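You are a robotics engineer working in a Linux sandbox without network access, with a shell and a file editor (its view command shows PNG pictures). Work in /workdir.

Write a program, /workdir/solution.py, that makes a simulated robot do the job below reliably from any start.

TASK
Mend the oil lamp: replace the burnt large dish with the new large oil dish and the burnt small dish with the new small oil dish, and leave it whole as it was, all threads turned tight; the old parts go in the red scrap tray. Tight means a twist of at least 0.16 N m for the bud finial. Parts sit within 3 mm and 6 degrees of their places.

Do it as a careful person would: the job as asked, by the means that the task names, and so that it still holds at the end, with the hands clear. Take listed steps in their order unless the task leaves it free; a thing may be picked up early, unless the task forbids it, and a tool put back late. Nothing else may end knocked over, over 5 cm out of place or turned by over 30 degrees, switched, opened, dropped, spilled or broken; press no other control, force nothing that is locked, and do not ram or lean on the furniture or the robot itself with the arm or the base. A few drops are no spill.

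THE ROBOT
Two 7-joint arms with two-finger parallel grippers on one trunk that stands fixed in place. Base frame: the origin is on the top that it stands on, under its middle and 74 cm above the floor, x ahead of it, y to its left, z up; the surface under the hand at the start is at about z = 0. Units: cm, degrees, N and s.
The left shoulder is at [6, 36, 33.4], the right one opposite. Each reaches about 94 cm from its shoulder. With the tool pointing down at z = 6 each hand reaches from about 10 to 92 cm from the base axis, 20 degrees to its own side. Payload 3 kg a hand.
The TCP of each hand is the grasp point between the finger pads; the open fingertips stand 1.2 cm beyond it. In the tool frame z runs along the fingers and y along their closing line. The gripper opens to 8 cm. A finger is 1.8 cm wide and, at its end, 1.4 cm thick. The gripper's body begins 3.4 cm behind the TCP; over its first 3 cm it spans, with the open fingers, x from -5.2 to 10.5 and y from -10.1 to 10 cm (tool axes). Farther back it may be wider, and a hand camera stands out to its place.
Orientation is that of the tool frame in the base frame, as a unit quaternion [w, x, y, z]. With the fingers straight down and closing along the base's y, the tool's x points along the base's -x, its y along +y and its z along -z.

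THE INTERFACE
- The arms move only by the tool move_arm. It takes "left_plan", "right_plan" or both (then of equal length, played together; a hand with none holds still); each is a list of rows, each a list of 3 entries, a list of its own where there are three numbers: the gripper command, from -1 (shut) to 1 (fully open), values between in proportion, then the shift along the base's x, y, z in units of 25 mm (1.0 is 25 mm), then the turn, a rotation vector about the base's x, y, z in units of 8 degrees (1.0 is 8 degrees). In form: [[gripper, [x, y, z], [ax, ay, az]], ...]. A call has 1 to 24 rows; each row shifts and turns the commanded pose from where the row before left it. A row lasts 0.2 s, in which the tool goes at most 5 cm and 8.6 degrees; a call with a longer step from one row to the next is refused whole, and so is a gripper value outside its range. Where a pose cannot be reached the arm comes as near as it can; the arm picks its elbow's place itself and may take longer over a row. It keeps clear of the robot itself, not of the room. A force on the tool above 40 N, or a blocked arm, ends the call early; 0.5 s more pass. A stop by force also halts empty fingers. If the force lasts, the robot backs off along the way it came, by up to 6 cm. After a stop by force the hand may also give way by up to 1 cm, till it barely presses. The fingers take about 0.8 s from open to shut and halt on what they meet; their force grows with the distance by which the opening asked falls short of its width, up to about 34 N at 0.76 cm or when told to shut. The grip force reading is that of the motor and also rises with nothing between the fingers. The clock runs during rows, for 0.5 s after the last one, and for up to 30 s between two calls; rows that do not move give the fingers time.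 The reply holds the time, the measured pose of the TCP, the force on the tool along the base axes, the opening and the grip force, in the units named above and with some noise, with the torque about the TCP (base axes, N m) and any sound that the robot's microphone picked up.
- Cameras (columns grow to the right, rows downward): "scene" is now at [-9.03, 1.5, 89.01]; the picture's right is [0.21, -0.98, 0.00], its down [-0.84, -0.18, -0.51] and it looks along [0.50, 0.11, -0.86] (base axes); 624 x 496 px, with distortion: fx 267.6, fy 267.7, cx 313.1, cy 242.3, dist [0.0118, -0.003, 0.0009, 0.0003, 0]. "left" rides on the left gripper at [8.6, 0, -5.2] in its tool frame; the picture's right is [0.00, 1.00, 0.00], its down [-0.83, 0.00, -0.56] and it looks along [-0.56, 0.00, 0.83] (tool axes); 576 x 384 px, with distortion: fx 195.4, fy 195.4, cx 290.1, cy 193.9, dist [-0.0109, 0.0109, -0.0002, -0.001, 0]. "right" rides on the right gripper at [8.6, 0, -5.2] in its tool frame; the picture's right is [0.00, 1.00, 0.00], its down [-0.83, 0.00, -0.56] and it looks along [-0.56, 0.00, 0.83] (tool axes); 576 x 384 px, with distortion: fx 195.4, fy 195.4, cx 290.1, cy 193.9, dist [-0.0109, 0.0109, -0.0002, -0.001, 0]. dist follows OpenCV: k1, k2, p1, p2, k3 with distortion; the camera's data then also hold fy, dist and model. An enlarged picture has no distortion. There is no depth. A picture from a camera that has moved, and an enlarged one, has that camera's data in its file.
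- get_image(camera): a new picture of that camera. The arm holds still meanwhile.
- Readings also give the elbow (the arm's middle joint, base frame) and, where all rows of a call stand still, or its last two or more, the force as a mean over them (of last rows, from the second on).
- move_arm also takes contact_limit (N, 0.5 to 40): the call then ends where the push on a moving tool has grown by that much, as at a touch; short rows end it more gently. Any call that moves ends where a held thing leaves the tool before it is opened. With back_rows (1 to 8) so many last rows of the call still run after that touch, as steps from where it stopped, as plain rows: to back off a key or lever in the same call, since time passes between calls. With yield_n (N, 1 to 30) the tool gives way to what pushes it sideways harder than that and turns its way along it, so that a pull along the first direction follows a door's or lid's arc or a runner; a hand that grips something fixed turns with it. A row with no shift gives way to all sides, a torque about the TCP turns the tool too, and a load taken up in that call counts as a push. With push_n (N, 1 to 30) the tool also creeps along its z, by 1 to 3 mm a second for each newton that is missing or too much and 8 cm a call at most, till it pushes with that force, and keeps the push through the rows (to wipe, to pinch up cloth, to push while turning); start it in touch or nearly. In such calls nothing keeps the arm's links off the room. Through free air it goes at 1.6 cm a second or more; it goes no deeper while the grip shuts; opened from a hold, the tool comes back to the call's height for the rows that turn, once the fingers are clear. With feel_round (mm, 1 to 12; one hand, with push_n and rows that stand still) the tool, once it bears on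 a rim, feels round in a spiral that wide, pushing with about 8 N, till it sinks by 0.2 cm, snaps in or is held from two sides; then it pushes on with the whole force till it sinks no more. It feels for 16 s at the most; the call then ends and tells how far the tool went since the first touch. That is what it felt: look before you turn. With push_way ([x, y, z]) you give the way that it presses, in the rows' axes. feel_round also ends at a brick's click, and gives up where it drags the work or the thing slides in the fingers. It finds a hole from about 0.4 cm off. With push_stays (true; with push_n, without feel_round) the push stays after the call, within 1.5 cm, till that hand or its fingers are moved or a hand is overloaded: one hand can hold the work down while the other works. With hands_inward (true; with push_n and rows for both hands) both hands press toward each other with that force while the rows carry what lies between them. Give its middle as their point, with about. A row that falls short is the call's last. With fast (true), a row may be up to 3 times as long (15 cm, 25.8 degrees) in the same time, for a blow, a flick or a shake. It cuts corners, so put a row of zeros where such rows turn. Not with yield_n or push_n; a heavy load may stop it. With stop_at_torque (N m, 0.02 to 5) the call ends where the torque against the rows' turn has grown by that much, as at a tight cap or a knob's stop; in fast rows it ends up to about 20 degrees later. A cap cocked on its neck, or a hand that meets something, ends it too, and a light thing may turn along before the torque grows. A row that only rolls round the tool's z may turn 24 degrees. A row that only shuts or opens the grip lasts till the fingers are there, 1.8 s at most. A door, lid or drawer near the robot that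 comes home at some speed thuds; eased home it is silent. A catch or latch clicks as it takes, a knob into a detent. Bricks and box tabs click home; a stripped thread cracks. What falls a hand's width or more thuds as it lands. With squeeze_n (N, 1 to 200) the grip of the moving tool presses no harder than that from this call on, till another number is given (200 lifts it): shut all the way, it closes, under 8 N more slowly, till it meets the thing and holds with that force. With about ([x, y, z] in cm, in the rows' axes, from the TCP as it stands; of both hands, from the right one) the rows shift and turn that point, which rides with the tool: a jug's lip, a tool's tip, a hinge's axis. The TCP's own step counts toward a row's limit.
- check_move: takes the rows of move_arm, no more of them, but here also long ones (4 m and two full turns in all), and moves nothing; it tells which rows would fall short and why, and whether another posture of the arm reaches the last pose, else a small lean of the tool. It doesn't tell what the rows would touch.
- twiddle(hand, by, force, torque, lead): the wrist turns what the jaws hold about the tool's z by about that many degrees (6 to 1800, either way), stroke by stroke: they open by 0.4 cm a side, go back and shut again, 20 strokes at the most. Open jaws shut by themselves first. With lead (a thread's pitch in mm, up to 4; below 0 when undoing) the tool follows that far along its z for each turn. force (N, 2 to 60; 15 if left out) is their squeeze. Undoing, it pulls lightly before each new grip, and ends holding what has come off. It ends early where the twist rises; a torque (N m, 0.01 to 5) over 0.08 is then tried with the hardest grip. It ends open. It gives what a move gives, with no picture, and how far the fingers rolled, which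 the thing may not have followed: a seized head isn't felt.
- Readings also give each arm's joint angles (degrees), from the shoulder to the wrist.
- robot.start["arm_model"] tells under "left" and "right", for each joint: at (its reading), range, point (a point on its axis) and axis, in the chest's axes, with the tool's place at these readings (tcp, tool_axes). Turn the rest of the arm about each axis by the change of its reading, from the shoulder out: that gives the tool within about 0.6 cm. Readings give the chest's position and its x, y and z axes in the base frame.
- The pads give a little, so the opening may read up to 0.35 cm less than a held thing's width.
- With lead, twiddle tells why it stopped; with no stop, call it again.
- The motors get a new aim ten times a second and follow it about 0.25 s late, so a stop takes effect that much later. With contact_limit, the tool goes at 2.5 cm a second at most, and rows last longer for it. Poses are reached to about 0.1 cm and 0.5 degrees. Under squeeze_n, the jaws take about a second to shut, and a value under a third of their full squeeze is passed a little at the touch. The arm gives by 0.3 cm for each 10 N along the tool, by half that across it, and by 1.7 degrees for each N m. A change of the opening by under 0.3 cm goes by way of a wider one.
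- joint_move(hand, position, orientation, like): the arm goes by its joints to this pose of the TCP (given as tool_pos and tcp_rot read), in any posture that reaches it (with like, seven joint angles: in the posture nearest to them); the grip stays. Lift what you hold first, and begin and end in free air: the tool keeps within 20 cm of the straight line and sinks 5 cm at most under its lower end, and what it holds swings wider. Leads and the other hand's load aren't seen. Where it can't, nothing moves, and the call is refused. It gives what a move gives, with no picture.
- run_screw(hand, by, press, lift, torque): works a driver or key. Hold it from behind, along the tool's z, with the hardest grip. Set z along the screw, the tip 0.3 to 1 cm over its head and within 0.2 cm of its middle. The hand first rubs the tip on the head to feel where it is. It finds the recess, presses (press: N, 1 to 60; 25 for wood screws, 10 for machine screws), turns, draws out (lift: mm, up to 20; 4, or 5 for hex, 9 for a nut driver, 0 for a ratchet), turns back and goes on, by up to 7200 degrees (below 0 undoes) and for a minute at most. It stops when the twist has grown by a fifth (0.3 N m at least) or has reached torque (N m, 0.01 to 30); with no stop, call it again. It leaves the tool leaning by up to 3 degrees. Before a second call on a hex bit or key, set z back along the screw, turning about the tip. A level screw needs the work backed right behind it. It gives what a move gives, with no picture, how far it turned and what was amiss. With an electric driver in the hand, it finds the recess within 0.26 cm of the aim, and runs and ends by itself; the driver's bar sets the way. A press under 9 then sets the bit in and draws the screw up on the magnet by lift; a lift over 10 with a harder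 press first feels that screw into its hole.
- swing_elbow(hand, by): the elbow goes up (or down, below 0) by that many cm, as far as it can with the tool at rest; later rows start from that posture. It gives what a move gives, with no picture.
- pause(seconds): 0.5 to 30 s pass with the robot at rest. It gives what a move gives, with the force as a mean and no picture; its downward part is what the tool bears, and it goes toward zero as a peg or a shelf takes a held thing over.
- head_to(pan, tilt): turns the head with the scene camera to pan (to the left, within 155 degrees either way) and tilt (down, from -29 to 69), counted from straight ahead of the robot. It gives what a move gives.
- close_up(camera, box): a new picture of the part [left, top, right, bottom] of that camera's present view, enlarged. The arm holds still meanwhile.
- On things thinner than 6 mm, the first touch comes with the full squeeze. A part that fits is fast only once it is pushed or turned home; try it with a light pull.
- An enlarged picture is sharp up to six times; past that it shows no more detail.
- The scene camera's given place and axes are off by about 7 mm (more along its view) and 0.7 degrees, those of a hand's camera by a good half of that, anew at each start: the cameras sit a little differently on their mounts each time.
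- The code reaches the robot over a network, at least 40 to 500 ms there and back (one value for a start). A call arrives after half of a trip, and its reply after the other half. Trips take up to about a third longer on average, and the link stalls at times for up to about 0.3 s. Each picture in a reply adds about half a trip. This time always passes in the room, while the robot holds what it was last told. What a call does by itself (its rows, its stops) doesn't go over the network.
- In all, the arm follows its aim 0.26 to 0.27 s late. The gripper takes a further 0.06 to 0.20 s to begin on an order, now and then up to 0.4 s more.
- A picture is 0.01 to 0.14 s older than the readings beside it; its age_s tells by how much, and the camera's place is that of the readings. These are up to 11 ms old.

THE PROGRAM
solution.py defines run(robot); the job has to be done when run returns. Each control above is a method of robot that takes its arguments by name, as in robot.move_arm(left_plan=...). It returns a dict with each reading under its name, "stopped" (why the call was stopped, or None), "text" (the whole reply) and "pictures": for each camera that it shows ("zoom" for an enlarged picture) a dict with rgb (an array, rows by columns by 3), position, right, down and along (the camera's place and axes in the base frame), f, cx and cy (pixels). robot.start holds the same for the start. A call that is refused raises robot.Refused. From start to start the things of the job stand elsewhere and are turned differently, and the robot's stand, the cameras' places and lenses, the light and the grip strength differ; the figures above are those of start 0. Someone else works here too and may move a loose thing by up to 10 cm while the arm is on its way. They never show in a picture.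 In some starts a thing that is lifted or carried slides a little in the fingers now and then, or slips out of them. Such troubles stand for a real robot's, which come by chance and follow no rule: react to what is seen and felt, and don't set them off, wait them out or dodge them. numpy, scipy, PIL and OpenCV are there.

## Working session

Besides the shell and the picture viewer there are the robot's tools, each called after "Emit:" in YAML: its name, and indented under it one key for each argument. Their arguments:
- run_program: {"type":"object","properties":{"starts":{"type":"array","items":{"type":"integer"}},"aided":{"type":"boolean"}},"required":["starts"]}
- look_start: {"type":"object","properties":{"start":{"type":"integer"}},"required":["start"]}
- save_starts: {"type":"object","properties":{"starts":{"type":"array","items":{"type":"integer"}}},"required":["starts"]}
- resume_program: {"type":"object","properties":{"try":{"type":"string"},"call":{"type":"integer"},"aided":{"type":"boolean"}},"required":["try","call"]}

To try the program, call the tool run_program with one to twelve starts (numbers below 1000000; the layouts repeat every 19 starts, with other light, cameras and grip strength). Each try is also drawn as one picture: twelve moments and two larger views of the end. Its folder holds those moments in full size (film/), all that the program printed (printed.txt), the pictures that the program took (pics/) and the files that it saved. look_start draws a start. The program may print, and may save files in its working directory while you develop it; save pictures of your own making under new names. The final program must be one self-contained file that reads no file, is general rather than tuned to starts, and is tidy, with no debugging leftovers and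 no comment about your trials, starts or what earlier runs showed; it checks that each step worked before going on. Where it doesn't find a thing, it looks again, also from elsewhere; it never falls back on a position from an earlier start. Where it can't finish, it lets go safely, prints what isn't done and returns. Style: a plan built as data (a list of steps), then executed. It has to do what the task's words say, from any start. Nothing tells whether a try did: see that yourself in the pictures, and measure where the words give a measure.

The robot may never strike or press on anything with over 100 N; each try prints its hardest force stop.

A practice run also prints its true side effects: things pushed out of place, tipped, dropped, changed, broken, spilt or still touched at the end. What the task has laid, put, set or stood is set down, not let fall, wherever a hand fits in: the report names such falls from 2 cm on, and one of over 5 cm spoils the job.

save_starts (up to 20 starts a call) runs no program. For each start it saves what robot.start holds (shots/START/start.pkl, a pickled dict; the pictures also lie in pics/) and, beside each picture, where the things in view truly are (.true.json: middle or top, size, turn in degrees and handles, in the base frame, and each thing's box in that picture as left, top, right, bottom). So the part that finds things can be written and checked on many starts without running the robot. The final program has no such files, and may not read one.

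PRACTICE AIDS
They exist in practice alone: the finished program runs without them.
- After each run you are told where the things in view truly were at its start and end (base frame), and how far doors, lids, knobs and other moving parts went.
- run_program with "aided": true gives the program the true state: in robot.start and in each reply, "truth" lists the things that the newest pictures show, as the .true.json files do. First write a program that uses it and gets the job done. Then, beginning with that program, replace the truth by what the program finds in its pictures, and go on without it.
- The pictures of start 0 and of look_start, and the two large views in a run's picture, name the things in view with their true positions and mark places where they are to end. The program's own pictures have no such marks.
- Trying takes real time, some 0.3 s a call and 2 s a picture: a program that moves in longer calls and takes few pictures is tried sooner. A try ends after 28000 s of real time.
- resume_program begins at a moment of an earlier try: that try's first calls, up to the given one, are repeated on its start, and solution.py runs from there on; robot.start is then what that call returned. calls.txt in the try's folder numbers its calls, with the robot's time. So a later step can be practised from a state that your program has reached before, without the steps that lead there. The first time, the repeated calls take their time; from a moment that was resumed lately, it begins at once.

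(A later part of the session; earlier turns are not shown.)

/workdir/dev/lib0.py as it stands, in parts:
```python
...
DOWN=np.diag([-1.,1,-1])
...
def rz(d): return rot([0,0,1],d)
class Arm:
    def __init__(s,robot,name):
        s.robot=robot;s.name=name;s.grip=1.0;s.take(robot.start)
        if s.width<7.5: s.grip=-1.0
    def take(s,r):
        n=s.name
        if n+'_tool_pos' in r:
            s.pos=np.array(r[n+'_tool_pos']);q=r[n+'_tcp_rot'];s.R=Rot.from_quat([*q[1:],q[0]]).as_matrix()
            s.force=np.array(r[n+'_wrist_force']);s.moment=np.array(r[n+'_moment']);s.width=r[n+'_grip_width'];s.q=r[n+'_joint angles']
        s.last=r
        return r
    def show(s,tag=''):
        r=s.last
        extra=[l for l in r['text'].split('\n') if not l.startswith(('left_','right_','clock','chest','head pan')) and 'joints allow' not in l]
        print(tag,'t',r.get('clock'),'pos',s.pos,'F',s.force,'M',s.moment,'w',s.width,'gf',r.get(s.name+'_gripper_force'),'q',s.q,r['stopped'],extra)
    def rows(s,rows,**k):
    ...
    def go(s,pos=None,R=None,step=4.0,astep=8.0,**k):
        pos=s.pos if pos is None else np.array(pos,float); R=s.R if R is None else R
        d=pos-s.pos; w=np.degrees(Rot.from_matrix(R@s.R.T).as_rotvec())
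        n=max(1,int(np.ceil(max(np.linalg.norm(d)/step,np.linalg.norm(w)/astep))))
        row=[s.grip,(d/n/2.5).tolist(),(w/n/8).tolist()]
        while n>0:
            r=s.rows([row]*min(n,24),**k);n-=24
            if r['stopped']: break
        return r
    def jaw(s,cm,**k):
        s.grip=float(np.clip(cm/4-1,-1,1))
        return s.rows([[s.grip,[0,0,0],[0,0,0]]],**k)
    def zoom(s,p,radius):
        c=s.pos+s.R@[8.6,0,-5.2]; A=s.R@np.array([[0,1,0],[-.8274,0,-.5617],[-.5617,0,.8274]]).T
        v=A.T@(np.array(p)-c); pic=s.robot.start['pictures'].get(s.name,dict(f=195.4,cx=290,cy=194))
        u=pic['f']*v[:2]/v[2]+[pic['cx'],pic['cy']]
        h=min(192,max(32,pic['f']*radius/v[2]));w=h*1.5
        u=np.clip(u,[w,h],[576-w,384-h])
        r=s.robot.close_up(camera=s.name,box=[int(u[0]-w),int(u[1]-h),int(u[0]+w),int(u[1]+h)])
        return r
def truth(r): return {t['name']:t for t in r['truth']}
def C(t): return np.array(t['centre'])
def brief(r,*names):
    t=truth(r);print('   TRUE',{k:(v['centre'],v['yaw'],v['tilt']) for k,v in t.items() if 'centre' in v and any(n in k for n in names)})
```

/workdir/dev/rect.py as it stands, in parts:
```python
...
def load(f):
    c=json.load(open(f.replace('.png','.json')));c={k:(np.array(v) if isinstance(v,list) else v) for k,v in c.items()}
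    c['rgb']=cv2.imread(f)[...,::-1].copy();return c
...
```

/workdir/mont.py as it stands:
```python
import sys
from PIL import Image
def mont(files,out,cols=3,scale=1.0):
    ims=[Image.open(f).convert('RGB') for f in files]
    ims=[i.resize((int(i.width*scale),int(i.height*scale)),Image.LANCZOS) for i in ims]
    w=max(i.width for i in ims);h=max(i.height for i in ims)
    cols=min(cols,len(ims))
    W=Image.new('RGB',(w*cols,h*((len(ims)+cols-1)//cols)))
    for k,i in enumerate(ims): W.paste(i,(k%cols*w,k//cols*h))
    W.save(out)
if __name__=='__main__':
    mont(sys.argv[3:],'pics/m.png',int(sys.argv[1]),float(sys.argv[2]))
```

View /workdir/pics/m.png

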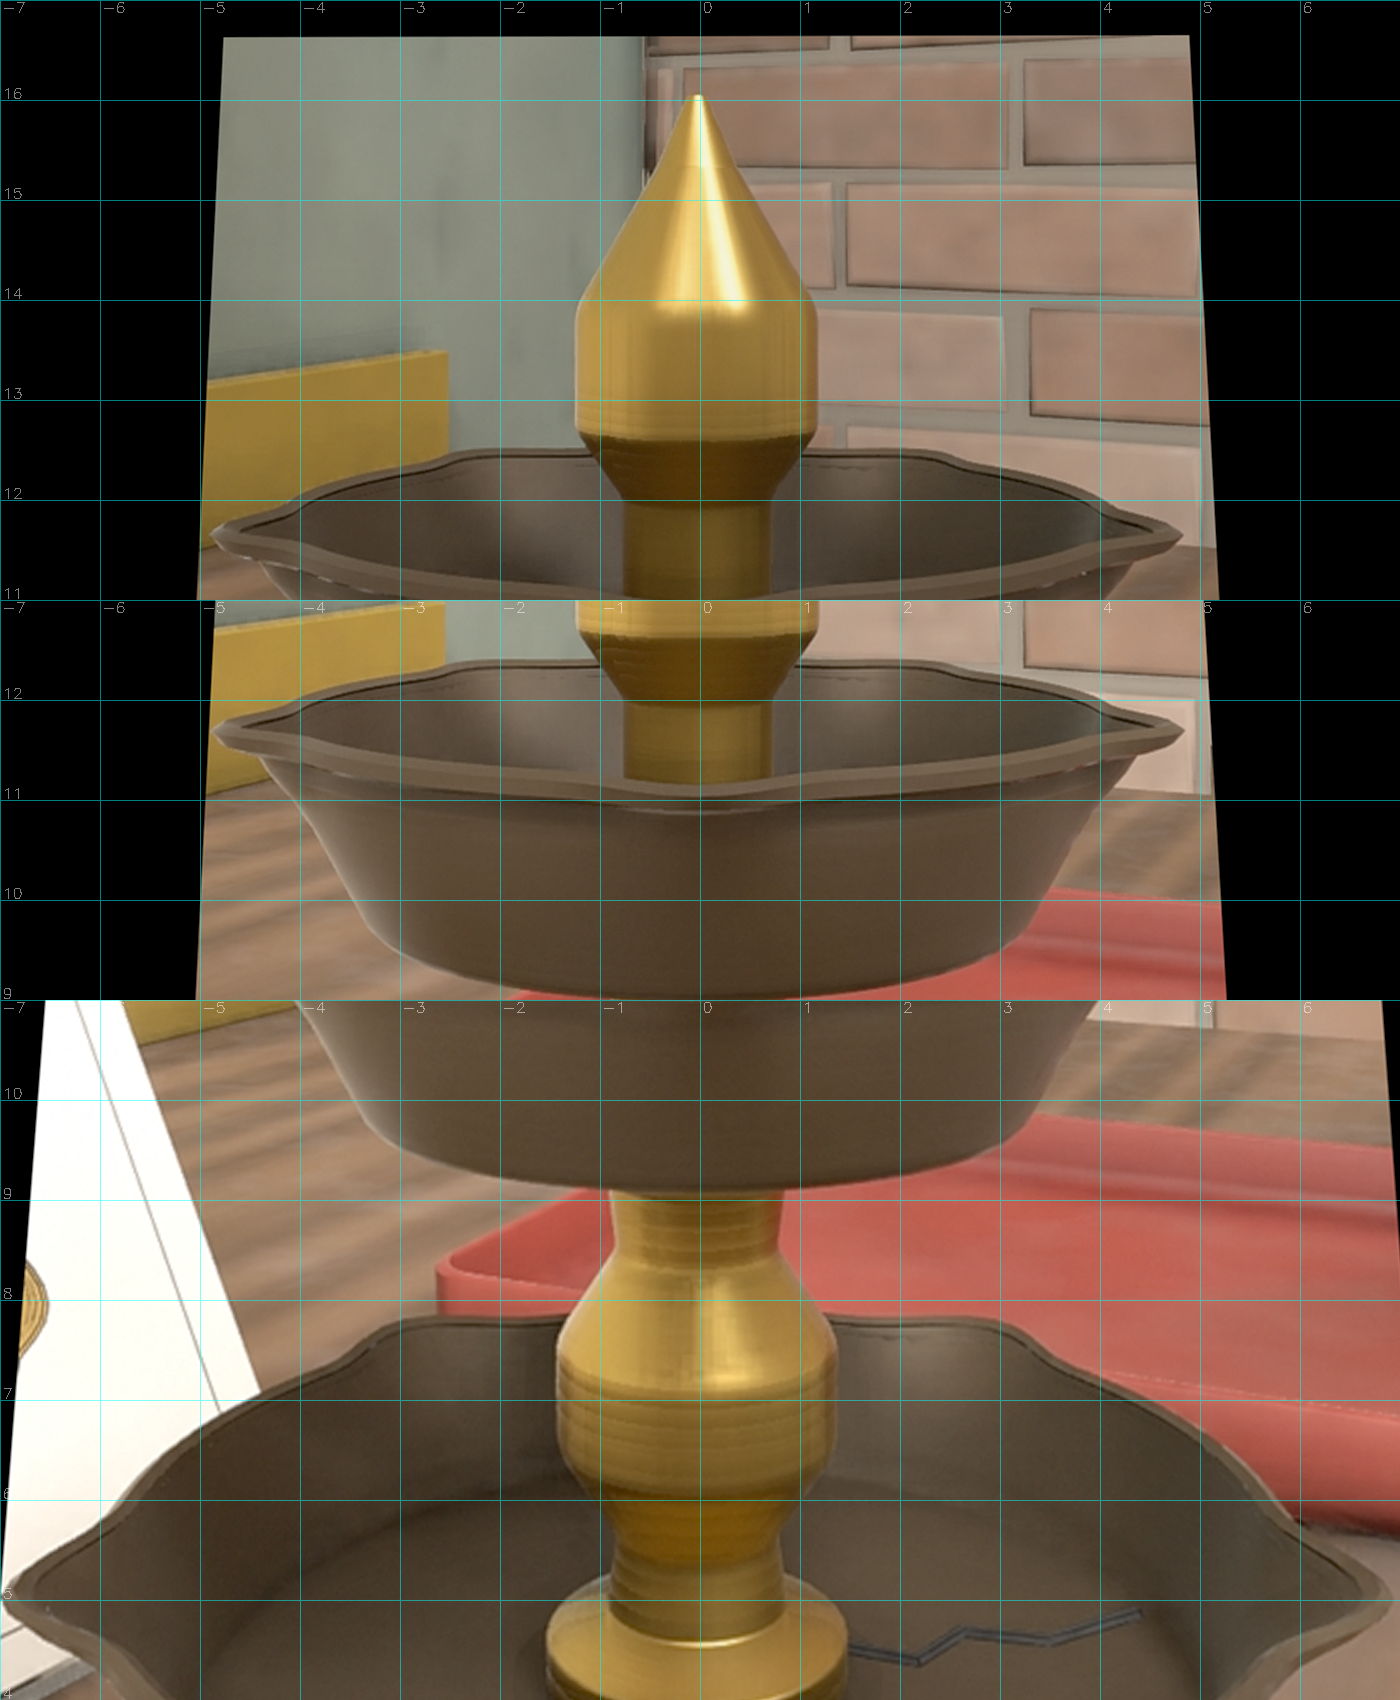

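```bash
cd /workdir; python3 - <<'E'
s=open('dev/lib0.py').read()
s=s.replace("s.grip=1.0;s.take(robot.start)\n        if s.width<7.5: s.grip=-1.0","s.take(robot.start);s.grip=min(1,s.width/4-1);s.sync()\n        if robot.start[name+'_gripper_force']>5: s.grip=-1.0\n    def sync(s): s.cp=s.pos.copy();s.cR=s.R.copy()")
s=s.replace("pos=s.pos if pos is None else np.array(pos,float); R=s.R if R is None else R\n        d=pos-s.pos; w=np.degrees(Rot.from_matrix(R@s.R.T).as_rotvec())","pos=s.cp if pos is None else np.array(pos,float); R=s.cR if R is None else R\n        d=pos-s.cp; w=np.degrees(Rot.from_matrix(R@s.cR.T).as_rotvec());s.cp=pos;s.cR=R")
s=s.replace("            if r['stopped']: break\n","            if r['stopped']: s.sync();break\n")
s=s.replace("print(tag,'t',r.get('clock'),'pos',s.pos,","print(tag,'t',r.get('clock'),'pos',s.pos,'err',(s.pos-s.cp).round(2),np.degrees(Rot.from_matrix(s.R@s.cR.T).as_rotvec()).round(1),").replace("'q',s.q,","'q',np.round(s.q).astype(int),")
s+='''
def rim(c,az,side,r,h,tilt=25):
    u=rz(az)@[1,0,0]; z=-(u*np.sin(np.radians(tilt))+np.array([0,0,1])*np.cos(np.radians(tilt)))
    x=side*np.cross([0,0,1],u)
    return np.array(c)+u*r+[0,0,h], np.array([x,np.cross(z,x),z]).T
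def hub(t):
    k=.33 if 'large' in t['name'] else .22
    c=C(t)-k*(rz(t['yaw']-90)@[1,0,0]);c[2]-=1;return c
'''
open('dev/lib0.py','w').write(s)
E
cat > dev/e1.py <<'E'
def run(robot):
    T=truth(robot.start)
    A=Arm(robot,'right');L=Arm(robot,'left')
    p=C(T['oil lamp foot']);p[2]=0
    L.go([45,36,33])
    def st(*n): brief(robot.get_image(camera='right'),*n)
    A.go(p+[0,0,25],rz(40)@DOWN);A.show()
    for i in range(3): A.take(robot.pause(seconds=.5));A.show('pause')
    A.jaw(4)
    A.go(p+[0,0,13.8]);A.show()
    for i in range(2): A.go();A.show('zero')
    for i in range(3):
        r=A.take(robot.twiddle(hand='right',by=-1800,force=30,lead=-1.0));A.show()
        st('foot','finial')
        if r['right_gripper_force']>5: break
    A.sync();A.grip=-1
    A.go(A.cp+[0,0,3],contact_limit=4);A.show('lift');st('foot','finial')
    A.zoom(p+[0,0,14],5)
E
cat dev/lib0.py dev/e1.py > solution.py
```

```text
(no output)
```

Emit:
run_program:
  starts: [1]
  aided: true

```text
start 1: the program ran to its end; ended at 199 s after 18 calls; force stops 1, the hardest at 40 N; side effects: ol bud is still touched; picture: runs/005_start1/film.png
truly, at the start (base frame, cm): oil lamp foot middle [37.8, -13.3, 5.7], turned -52.0 degrees; large oil dish middle [22.0, 3.3, 1.0], turned 88.0 degrees; lamp stem middle [37.8, -13.3, 7.5], turned -52.0 degrees; small oil dish middle [7.0, 20.0, 1.0], turned 108.0 degrees; bud finial middle [37.8, -13.3, 13.5], turned -52.0 degrees; burnt large dish middle [37.6, -13.5, 5.4], turned -52.0 degrees; burnt small dish middle [37.6, -13.4, 11.3], turned -52.0 degrees; scrap top [56.6, -36.8, 0.4], turned -45.0 degrees; leaflet middle [63.0, -0.1, 13.3], turned -42.0 degrees; red scrap tray middle [56.6, -36.8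, 1.1], turned -45.0 degrees
truly, at the end (base frame, cm): oil lamp foot middle [37.8, -13.3, 5.7], turned -52.0 degrees; large oil dish middle [22.0, 3.3, 1.0], turned 88.0 degrees; lamp stem middle [37.8, -13.3, 7.5], turned -52.0 degrees; small oil dish middle [7.0, 20.0, 1.0], turned 108.0 degrees; bud finial middle [37.7, -13.4, 17.6], turned 125.0 degrees; burnt large dish middle [37.6, -13.5, 5.4], turned -52.0 degrees; burnt small dish middle [37.6, -13.5, 11.3], turned -52.0 degrees; scrap top [56.6, -36.8, 0.4], turned -45.0 degrees; leaflet middle [63.0, -0.1, 13.3], turned -42.0 degrees; red scrap tray middle [56.6, -36.8, 1.1], turned -45.0 degrees
 M [-0.03 -0.02  0.  ] w 7.99 gf 0.1 q [ 15 -22  21 154  11  48 -12] None ['stops so far: 1, the hardest at 40 N']
pause t 7.8 pos [ 37.64 -13.23  25.03] err [-0.16  0.07  0.03] [ 0.  -0.1 -0.1] F [-0.2  0.   0.5] M [ 0.   -0.02  0.01] w 7.99 gf 0.1 q [ 15 -22  21 154  11  48 -12] None ['stops so far: 1, the hardest at 40 N']
 t 10.3 pos [ 37.75 -13.35  13.84] err [-0.05 -0.05  0.04] [ 0.   0.  -0.2] F [-0.5  0.7 -0.8] M [0.02 0.02 0.01] w 3.98 gf 0.0 q [ 12  -4  24 158   4  26  -7] None ['stops so far: 1, the hardest at 40 N']
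zero t 11.1 pos [ 37.75 -13.34  13.84] err [-0.05 -0.04  0.04] [ 0.  -0.1 -0.1] F [ 0.  -0.1 -0.4] M [-0.01  0.04 -0.02] w 3.98 gf 0.1 q [ 12  -4  24 158   4  26  -7] None ['stops so far: 1, the hardest at 40 N']
zero t 11.9 pos [ 37.75 -13.33  13.85] err [-0.05 -0.03  0.05] [ 0.  -0.1 -0.1] F [-0.2  0.1  0.1] M [0.01 0.02 0.  ] w 3.98 gf 0.1 q [ 12  -4  24 158   4  26  -7] None ['stops so far: 1, the hardest at 40 N']
 t 77.7 pos [ 37.83 -13.29  14.06] err [0.03 0.01 0.26] [ 1.000e-01 -2.000e-01 -1.798e+02] F [0.2 0.1 0.2] M [-0.01  0.01  0.03] w 3.84 gf 0.0 q [  28   -4    8  158    1   26 -185] None ['stops so far: 1, the hardest at 40 N', 'fingers rolled: -900.0', 'strokes: 6']
   TRUE {'oil lamp foot': ([37.8, -13.3, 5.7], -52.0, 0), 'bud finial': ([37.8, -13.3, 13.7], 128.0, 0)}
 t 151.9 pos [ 37.78 -13.33  14.31] err [-0.02 -0.03  0.51] [ -0.6  -1.6 179.7] F [ 0.4 -0.2 -1.1] M [-0.02 -0.03  0.01] w 3.84 gf 0.1 q [  31   -5    4  159    2   26 -186] None ['stops so far: 1, the hardest at 40 N', 'fingers rolled: -900.0', 'strokes: 6']
   TRUE {'oil lamp foot': ([37.8, -13.3, 5.7], -52.0, 0), 'bud finial': ([37.8, -13.3, 14.0], -54.0, 0)}
 t 196.2 pos [ 37.68 -13.41  14.89] err [-0.12 -0.11  1.09] [-1.000e-01 -1.400e+00  1.797e+02] F [-0.5 -0.2 -0.6] M [ 0.02  0.   -0.01] w 2.47 gf 29.5 q [  32   -6    3  158    2   27 -186] it has come off its thread and is still held ['stops so far: 1, the hardest at 40 N', 'fingers rolled: -540.0', 'strokes: 4', 'stopped: it has come off its thread and is still held']
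   TRUE {'oil lamp foot': ([37.8, -13.3, 5.7], -52.0, 0), 'bud finial': ([37.7, -13.4, 14.6], 125.0, 2)}
lift t 198.2 pos [ 37.62 -13.45  17.9 ] err [-0.06 -0.04  0.01] [-0.   0.1  0. ] F [ 0.3  0.5 -0.9] M [ 0.01  0.02 -0.01] w 2.47 gf 29.8 q [  33  -12    3  158    2   33 -186] None ['stops so far: 1, the hardest at 40 N']
   TRUE {'oil lamp foot': ([37.8, -13.3, 5.7], -52.0, 0), 'bud finial': ([37.7, -13.4, 17.6], 125.0, 2)}
```

```bash
cd /workdir; head -5 runs/005_start1/printed.txt
```

```text
 t 4.5 pos [ 37.57 -13.25  24.94] err [-0.23  0.05 -0.06] [-0.3  0.1 -0.2] F [-0.6  0.1 -0.5] M [ 0.01  0.05 -0.01] w 7.99 gf 0.0 q [ 15 -22  21 154  10  48 -12] None ['stops so far: 1, the hardest at 40 N']
pause t 5.6 pos [ 37.64 -13.23  25.03] err [-0.16  0.07  0.03] [ 0.  -0.1 -0.1] F [ 0.3 -0.5  0. ] M [ 0.02 -0.02  0.  ] w 7.99 gf 0.1 q [ 15 -22  21 154  11  48 -12] None ['stops so far: 1, the hardest at 40 N']
pause t 6.7 pos [ 37.64 -13.23  25.03] err [-0.16  0.07  0.03] [ 0.  -0.1 -0.1] F [ 0.8  0.7 -0.3] M [-0.03 -0.02  0.  ] w 7.99 gf 0.1 q [ 15 -22  21 154  11  48 -12] None ['stops so far: 1, the hardest at 40 N']
pause t 7.8 pos [ 37.64 -13.23  25.03] err [-0.16  0.07  0.03] [ 0.  -0.1 -0.1] F [-0.2  0.   0.5] M [ 0.   -0.02  0.01] w 7.99 gf 0.1 q [ 15 -22  21 154  11  48 -12] None ['stops so far: 1, the hardest at 40 N']
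 t 10.3 pos [ 37.75 -13.35  13.84] err [-0.05 -0.05  0.04] [ 0.   0.  -0.2] F [-0.5  0.7 -0.8] M [0.02 0.02 0.01] w 3.98 gf 0.0 q [ 12  -4  24 158   4  26  -7] None ['stops so far: 1, the hardest at 40 N']
```

View /workdir/runs/005_start1/film.png

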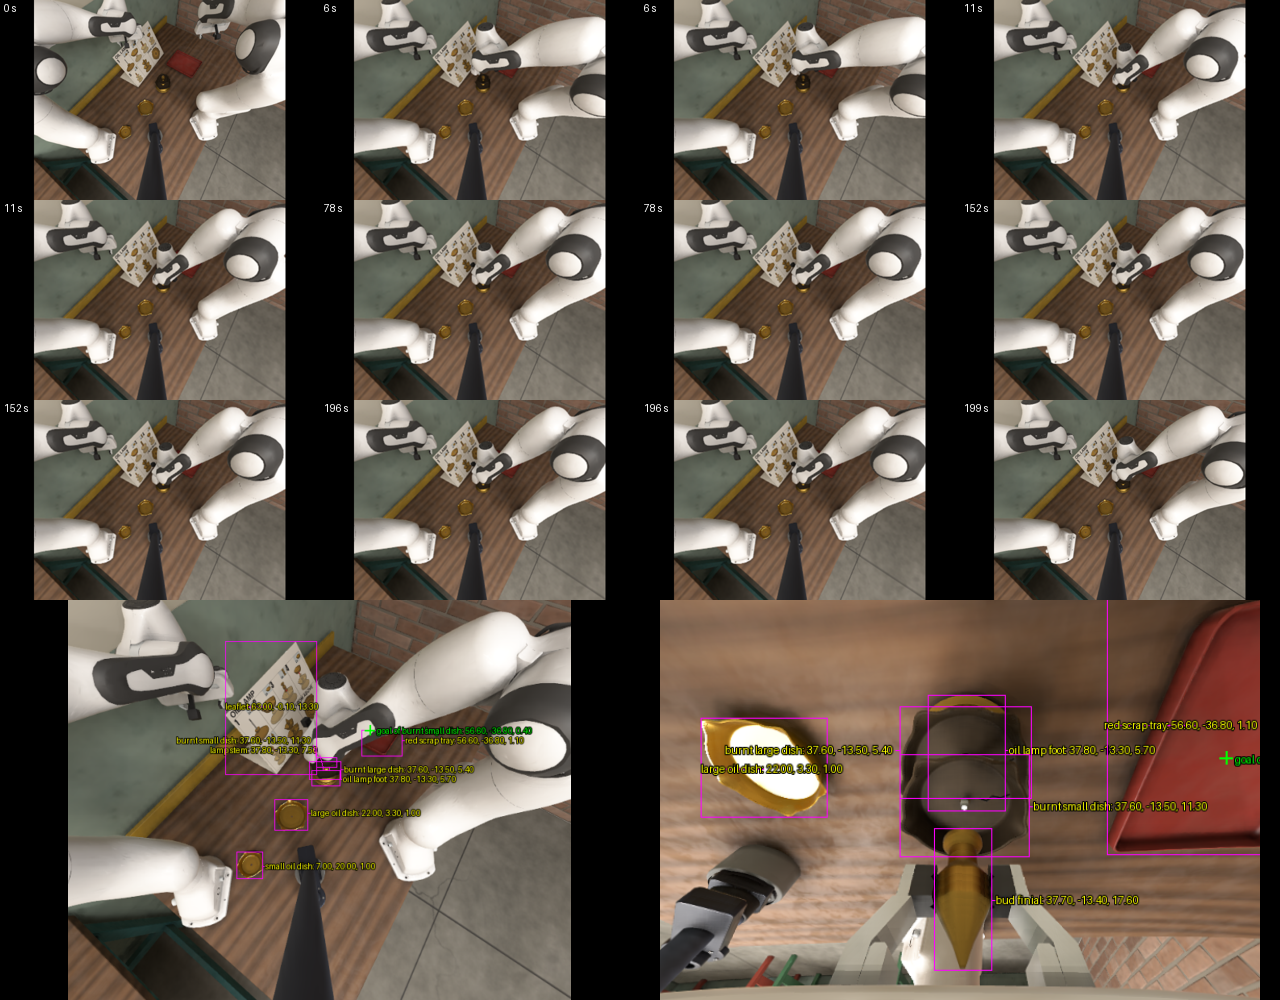

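```bash
cd /workdir; cat runs/005_start1/calls.txt | tr '\n' ';'; ls -la --time-style=full-iso runs/005_start1/pics/*.png runs/004_start7/pics/*.png runs/004_start7/solution.py| awk '{print $7,$9}'
```

```text
1 1.9 s move_arm;2 4.5 s move_arm;3 5.6 s pause;4 6.7 s pause;5 7.8 s pause;6 9.0 s move_arm;7 10.3 s move_arm;8 11.1 s move_arm;9 11.9 s move_arm;10 77.7 s twiddle;11 77.8 s get_image;12 151.9 s twiddle;13 152.0 s get_image;14 196.2 s twiddle;15 196.3 s get_image;16 198.2 s move_arm;17 198.4 s get_image;18 198.5 s close_up;00:00:00.000000000 runs/004_start7/pics/000_left.png
00:00:00.000000000 runs/004_start7/pics/000_right.png
00:00:00.000000000 runs/004_start7/pics/000_scene.png
00:00:00.000000000 runs/004_start7/pics/005_zoom.png
00:00:00.000000000 runs/004_start7/pics/007_zoom.png
00:00:00.000000000 runs/004_start7/pics/009_zoom.png
00:00:00.000000000 runs/004_start7/pics/011_zoom.png
00:00:00.000000000 runs/004_start7/pics/018_zoom.png
00:00:00.000000000 runs/004_start7/pics/020_right.png
00:00:00.000000000 runs/004_start7/pics/024_zoom.png
00:00:00.000000000 runs/004_start7/pics/027_zoom.png
00:00:00.000000000 runs/004_start7/pics/030_zoom.png
00:00:00.000000000 runs/004_start7/pics/033_zoom.png
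15:41:37.029784606 runs/004_start7/solution.py
00:00:00.000000000 runs/005_start1/pics/000_left.png
00:00:00.000000000 runs/005_start1/pics/000_right.png
00:00:00.000000000 runs/005_start1/pics/000_scene.png
00:00:00.000000000 runs/005_start1/pics/014_right.png
00:00:00.000000000 runs/005_start1/pics/017_right.png
00:00:00.000000000 runs/005_start1/pics/020_right.png
00:00:00.000000000 runs/005_start1/pics/022_right.png
00:00:00.000000000 runs/005_start1/pics/023_zoom.png
```

```bash
cd /workdir; sed -i 's/^DOWN=/np.set_printoptions(suppress=True)\nDOWN=/' dev/lib0.py; sed -i "s/and 'joints allow' not in l/and 'joints allow' not in l and 'so far' not in l/" dev/lib0.py
cat > dev/e1.py <<'E'
def run(robot):
    A=Arm(robot,'right');L=Arm(robot,'left')
    T=truth(robot.get_image(camera='scene'))
    p=C(T['oil lamp foot']);p[2]=0
    def st(c,r,*n): brief(A.zoom(c,r),*n)
    Z=np.array([0,0,1.])
    A.go(p+Z*20,rz(-50)@DOWN)
    A.go([37,-30,20],rz(0)@DOWN)
    A.go([37,-30,4]);A.show()
    A.go([37,-30,2.5],step=.15,contact_limit=2);A.show('touch');st(A.pos-Z,5,'finial')
    A.jaw(4);A.go(A.cp+Z*3);st(A.pos-Z*4,5,'finial');A.go(A.cp+Z*13)
    c=hub(T['burnt small dish'])
    P,R=rim(c,38-72,-1,4.15,2.0)
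    A.jaw(1.4)
    A.go(P-R[:,2]*6,R);A.go(P);A.go();A.show('at');st(c+Z,7,'burnt small')
    A.jaw(0,squeeze_n=200);A.show('shut');st(c+Z,7,'burnt small')
    A.go(P+Z*4,step=.5);A.show('up');st(c+Z*5,7,'burnt small','foot')
    P,R=rim([52,-41,0.4],45,-1,4.15,2.0)
    A.go(P+Z*14,R);A.go(P+Z*1);A.go(P-Z*.5,step=.15,contact_limit=2);A.show('touch')
    A.jaw(1.4);A.go(A.cp-R[:,2]*3);st([52,-41,1],7,'burnt small','tray');A.go(A.cp+Z*14)
    A.jaw(4.5);A.go(p+Z*16,rz(40)@DOWN);A.go();st(p+Z*8,5,'stem')
    A.go(p+Z*8.4);A.jaw(0);A.show('stem');st(p+Z*8,5,'stem')
    A.go(p+Z*17,step=1);A.show('up');st(p+Z*15,6,'stem','foot')
E
cat dev/lib0.py dev/e1.py > solution.py
```

```text
(no output)
```

Emit:
resume_program:
  try: "005_start1"
  call: 16
  aided: true

```text
start 1: the program ran to its end; ended at 237 s after 35 calls; force stops 2, the hardest at 40 N; side effects: none; picture: runs/006_start1/film.png
truly, at the start (base frame, cm): oil lamp foot middle [37.8, -13.3, 5.7], turned -52.0 degrees; large oil dish middle [22.0, 3.3, 1.0], turned 88.0 degrees; lamp stem middle [37.8, -13.3, 7.5], turned -52.0 degrees; small oil dish middle [7.0, 20.0, 1.0], turned 108.0 degrees; bud finial middle [37.8, -13.3, 13.5], turned -52.0 degrees; burnt large dish middle [37.6, -13.5, 5.4], turned -52.0 degrees; burnt small dish middle [37.6, -13.4, 11.3], turned -52.0 degrees; scrap top [56.6, -36.8, 0.4], turned -45.0 degrees; leaflet middle [63.0, -0.1, 13.3], turned -42.0 degrees; red scrap tray middle [56.6, -36.8, 1.1], turned -45.0 degrees
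truly, at the end (base frame, cm): oil lamp foot middle [37.8, -13.3, 5.7], turned -52.0 degrees; large oil dish middle [22.0, 3.3, 1.0], turned 88.0 degrees; lamp stem middle [37.9, -13.3, 7.5], turned -52.0 degrees; small oil dish middle [7.0, 20.0, 1.0], turned 108.0 degrees; bud finial middle [34.5, -11.2, 12.3], turned -131.0 degrees; burnt large dish middle [37.6, -13.5, 5.4], turned -52.0 degrees; burnt small dish middle [37.3, -13.3, 11.7], turned -53.0 degrees; scrap top [56.6, -36.8, 0.4], turned -45.0 degrees; leaflet middle [63.0, -0.1, 13.3], turned -42.0 degrees
oulder); short by 2.0 cm and 1.0 degrees)', 'stopped in row 3 (right hand): the force on the tool passed its limit at 40 N (the readings are from after the stop); the commanded pose is now the measured one']
touch t 204.8 pos [ 37.39 -12.98  14.58] err [0. 0. 0.] [0. 0. 0.] F [ 0.  -0.8 -0.4] M [ 0.03 -0.02  0.03] w 2.47 gf 29.9 q [ 119  -97  -86  150  -90   98 -209] stopped in row 2 (right hand): the force on the tool changed by as much as was asked; the commanded pose now lies on the row's line, as far along as the tool got ["stopped in row 2 (right hand): the force on the tool changed by as much as was asked; the commanded pose now lies on the row's line, as far along as the tool got"]
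   TRUE {'bud finial': ([37.4, -12.9, 14.3], -157.0, 1)}
   TRUE {'bud finial': ([34.5, -11.2, 12.3], -131.0, 78)}
at t 212.8 pos [ 35.28 -11.64  24.79] err [-5.93  4.05 12.49] [ -29.6    1.2 -112.5] F [-0.1 -0.2  0.2] M [-0.02 -0.03  0.01] w 1.35 gf 0.0 q [ 123  -90  -70  148  -73  100 -208] None []
   TRUE {'burnt small dish': ([37.3, -13.3, 11.7], -53.0, 20)}
shut t 214.0 pos [ 35.28 -11.64  24.79] err [-5.93  4.05 12.49] [ -29.6    1.2 -112.5] F [-0.3  0.8  0.4] M [-0.03  0.03  0.04] w 0.02 gf 23.3 q [ 123  -90  -70  148  -73  100 -208] None []
   TRUE {'burnt small dish': ([37.3, -13.3, 11.7], -53.0, 20)}
up t 216.4 pos [ 35.27 -11.58  28.72] err [-5.94  4.11 12.42] [ -29.6    1.2 -112.5] F [-0.8 -0.2 -0.5] M [-0.04 -0.02  0.02] w 0.02 gf 23.3 q [ 125  -89  -65  145  -68  102 -208] None []
   TRUE {'oil lamp foot': ([37.8, -13.3, 5.7], -52.0, 0), 'burnt small dish': ([37.3, -13.3, 11.7], -53.0, 20)}
touch t 221.8 pos [ 35.51 -12.09  25.15] err [-19.42  25.98  23.25] [ 28.7  23.4 164.4] F [-0.5  0.1  0.5] M [ 0.02 -0.01 -0.01] w 0.02 gf 23.5 q [ 126  -99  -68  147  -76  109 -209] None []
   TRUE {'burnt small dish': ([37.3, -13.3, 11.7], -53.0, 20), 'red scrap tray': ([56.6, -36.8, 1.1], -45.0, 0)}
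   TRUE {'lamp stem': ([37.9, -13.3, 7.5], -52.0, 0)}
stem t 233.9 pos [18.43 12.6  31.72] err [-19.37  25.9   23.32] [-26.5  25.3 164.6] F [ 0.7 -0.2  0.7] M [-0.01 -0.02  0.  ] w 0.01 gf 22.8 q [ 138    5  -57  116  -15   78 -122] None []
   TRUE {'lamp stem': ([37.9, -13.3, 7.5], -52.0, 0)}
up t 236.5 pos [18.5  12.63 40.35] err [-19.3   25.93  23.35] [-26.5  25.2 164.6] F [-0.3 -0.2  0.7] M [0.01 0.   0.02] w 0.01 gf 23.2 q [ 137    0  -54  107  -18   90 -122] None []
   TRUE {'oil lamp foot': ([37.8, -13.3, 5.7], -52.0, 0), 'lamp stem': ([37.9, -13.3, 7.5], -52.0, 0)}
```

```bash
cd /workdir; D=$(ls -d runs/* | tail -1); head -8 $D/printed.txt; python3 mont.py 3 1.1 $(ls $D/pics/*zoom.png)
```

```text
 t 203.8 pos [ 37.41 -12.99  14.58] err [0. 0. 0.] [0. 0. 0.] F [ 0.2  0.2 -1.5] M [0.01 0.02 0.01] w 2.47 gf 29.6 q [ 119  -98  -86  150  -91  100 -209] stopped in row 3 (right hand): the force on the tool passed its limit at 40 N (the readings are from after the stop); the commanded pose is now the measured one ['right hand out of reach, approached as far as the arm can: row 2 (row 2: joint 2, 7 at its end (1 is at the shoulder); short by 2.0 cm and 1.0 degrees)', 'stopped in row 3 (right hand): the force on the tool passed its limit at 40 N (the readings are from after the stop); the commanded pose is now the measured one']
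touch t 204.8 pos [ 37.39 -12.98  14.58] err [0. 0. 0.] [0. 0. 0.] F [ 0.  -0.8 -0.4] M [ 0.03 -0.02  0.03] w 2.47 gf 29.9 q [ 119  -97  -86  150  -90   98 -209] stopped in row 2 (right hand): the force on the tool changed by as much as was asked; the commanded pose now lies on the row's line, as far along as the tool got ["stopped in row 2 (right hand): the force on the tool changed by as much as was asked; the commanded pose now lies on the row's line, as far along as the tool got"]
   TRUE {'bud finial': ([37.4, -12.9, 14.3], -157.0, 1)}
   TRUE {'bud finial': ([34.5, -11.2, 12.3], -131.0, 78)}
at t 212.8 pos [ 35.28 -11.64  24.79] err [-5.93  4.05 12.49] [ -29.6    1.2 -112.5] F [-0.1 -0.2  0.2] M [-0.02 -0.03  0.01] w 1.35 gf 0.0 q [ 123  -90  -70  148  -73  100 -208] None []
   TRUE {'burnt small dish': ([37.3, -13.3, 11.7], -53.0, 20)}
shut t 214.0 pos [ 35.28 -11.64  24.79] err [-5.93  4.05 12.49] [ -29.6    1.2 -112.5] F [-0.3  0.8  0.4] M [-0.03  0.03  0.04] w 0.02 gf 23.3 q [ 123  -90  -70  148  -73  100 -208] None []
   TRUE {'burnt small dish': ([37.3, -13.3, 11.7], -53.0, 20)}
```

View /workdir/pics/m.png

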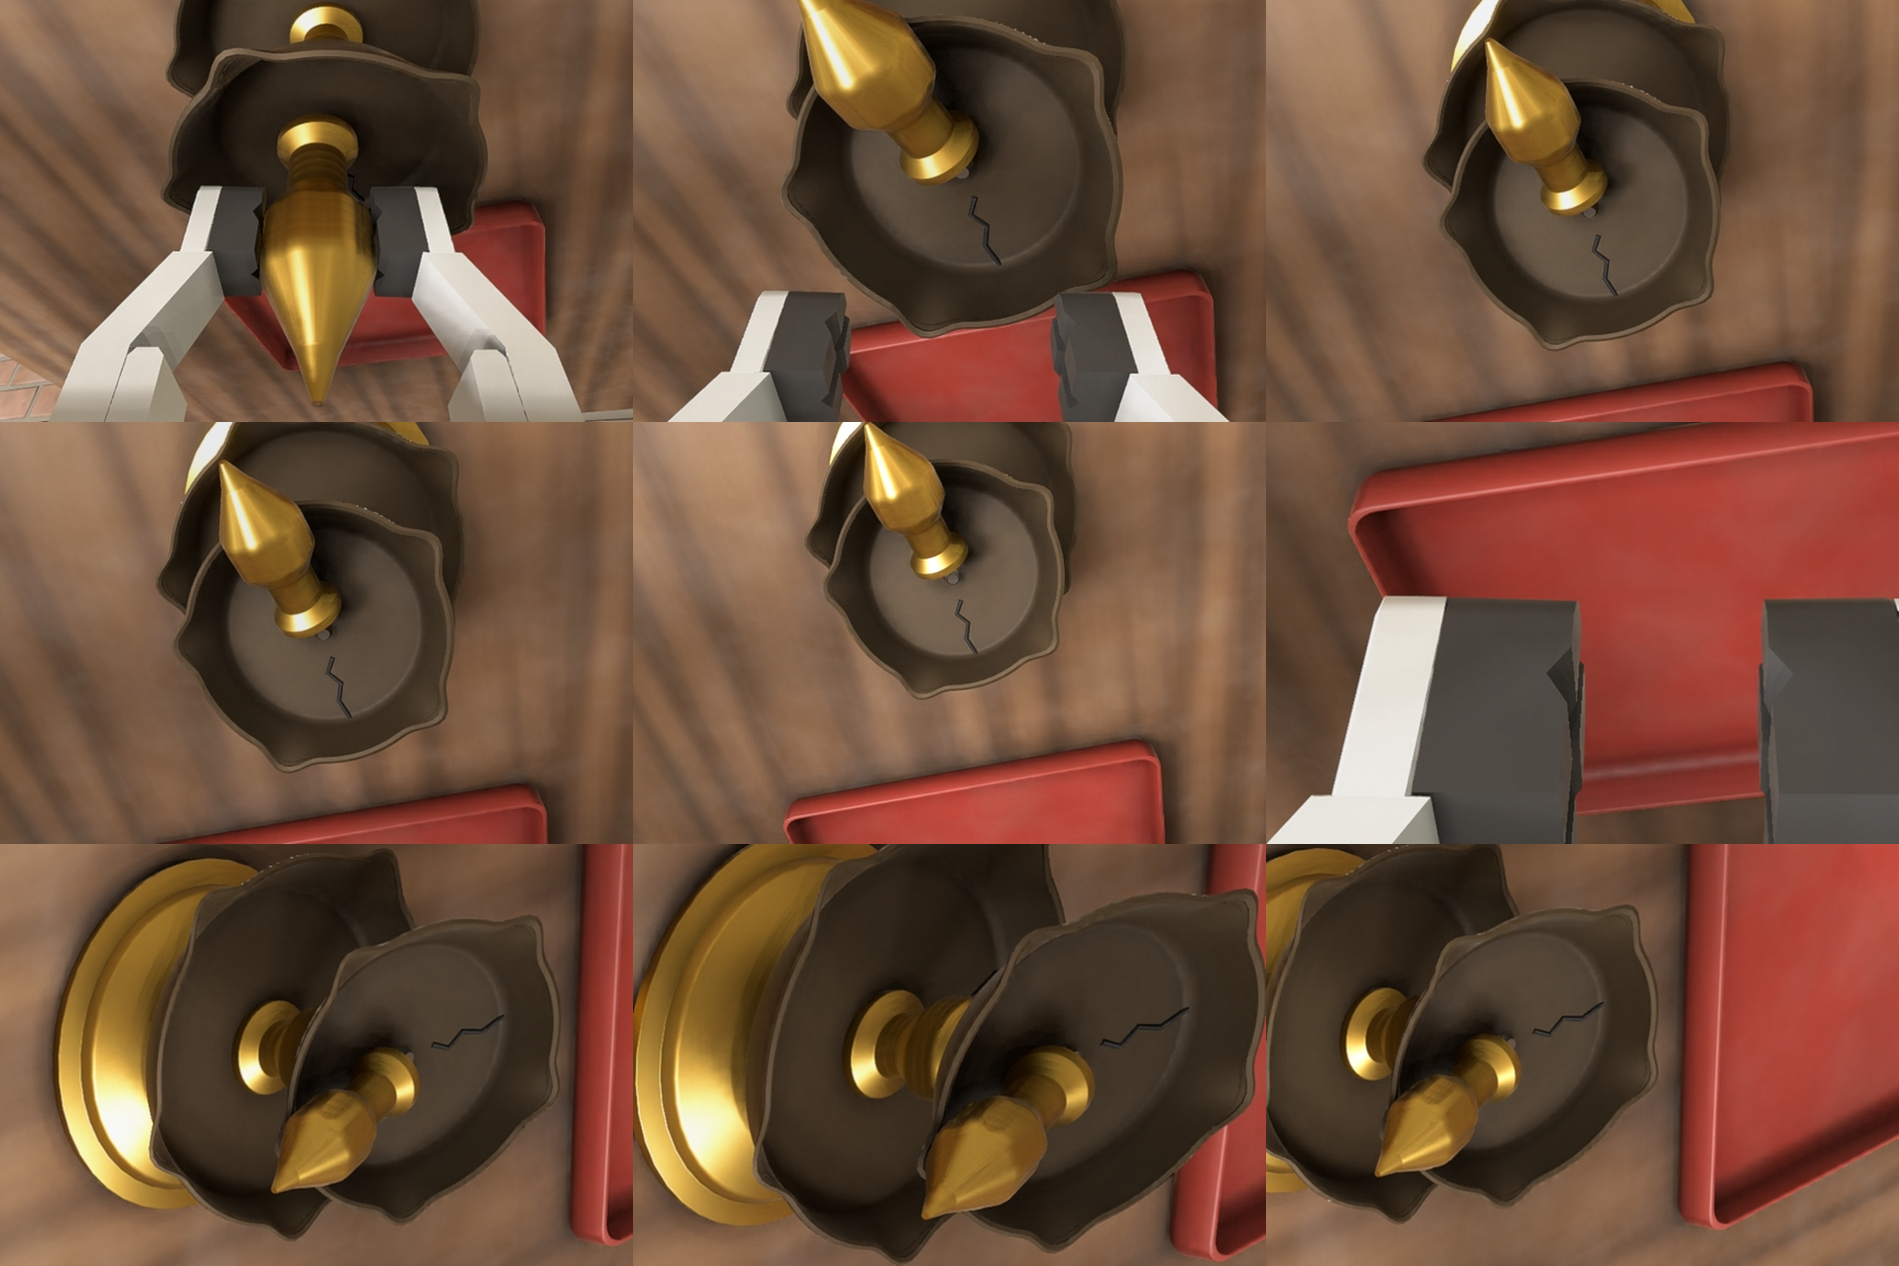

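```bash
cd /workdir
cat > dev/top.py <<'E'
import numpy as np, pickle, cv2
def proj(c,P):
    v=(P-c['position'])@np.array([c['right'],c['down'],c['along']]).T
    return c['f']*v[...,:2]/np.maximum(v[...,2:],1e-3)+[c['cx'],c['cy']]
out=[]
s=2
y,x=np.meshgrid(np.arange(95,-105,-1/s),np.arange(105,-25,-1/s))
P=np.dstack([x,y,0*x])
for i in range(20):
    c=pickle.load(open(f'shots/{i%19}/start.pkl','rb'))['pictures']['scene']
    m=proj(c,P).astype('f4');im=cv2.remap(c['rgb'],m[...,0],m[...,1],cv2.INTER_LINEAR)
    for a in range(-20,101,20):
        for b in range(-100,81,20): cv2.circle(im,((95-b)*s,(105-a)*s),2 if a==0 or b==0 else 1,(0,255,255),-1)
    cv2.putText(im,str(i),(5,20),0,.7,(255,0,0),2)
    out.append(im)
cv2.imwrite('pics/m.png',np.vstack([np.hstack(out[k:k+4]) for k in range(0,20,4)])[...,::-1])
E
python3 dev/top.py
```

```text
(no output)
```

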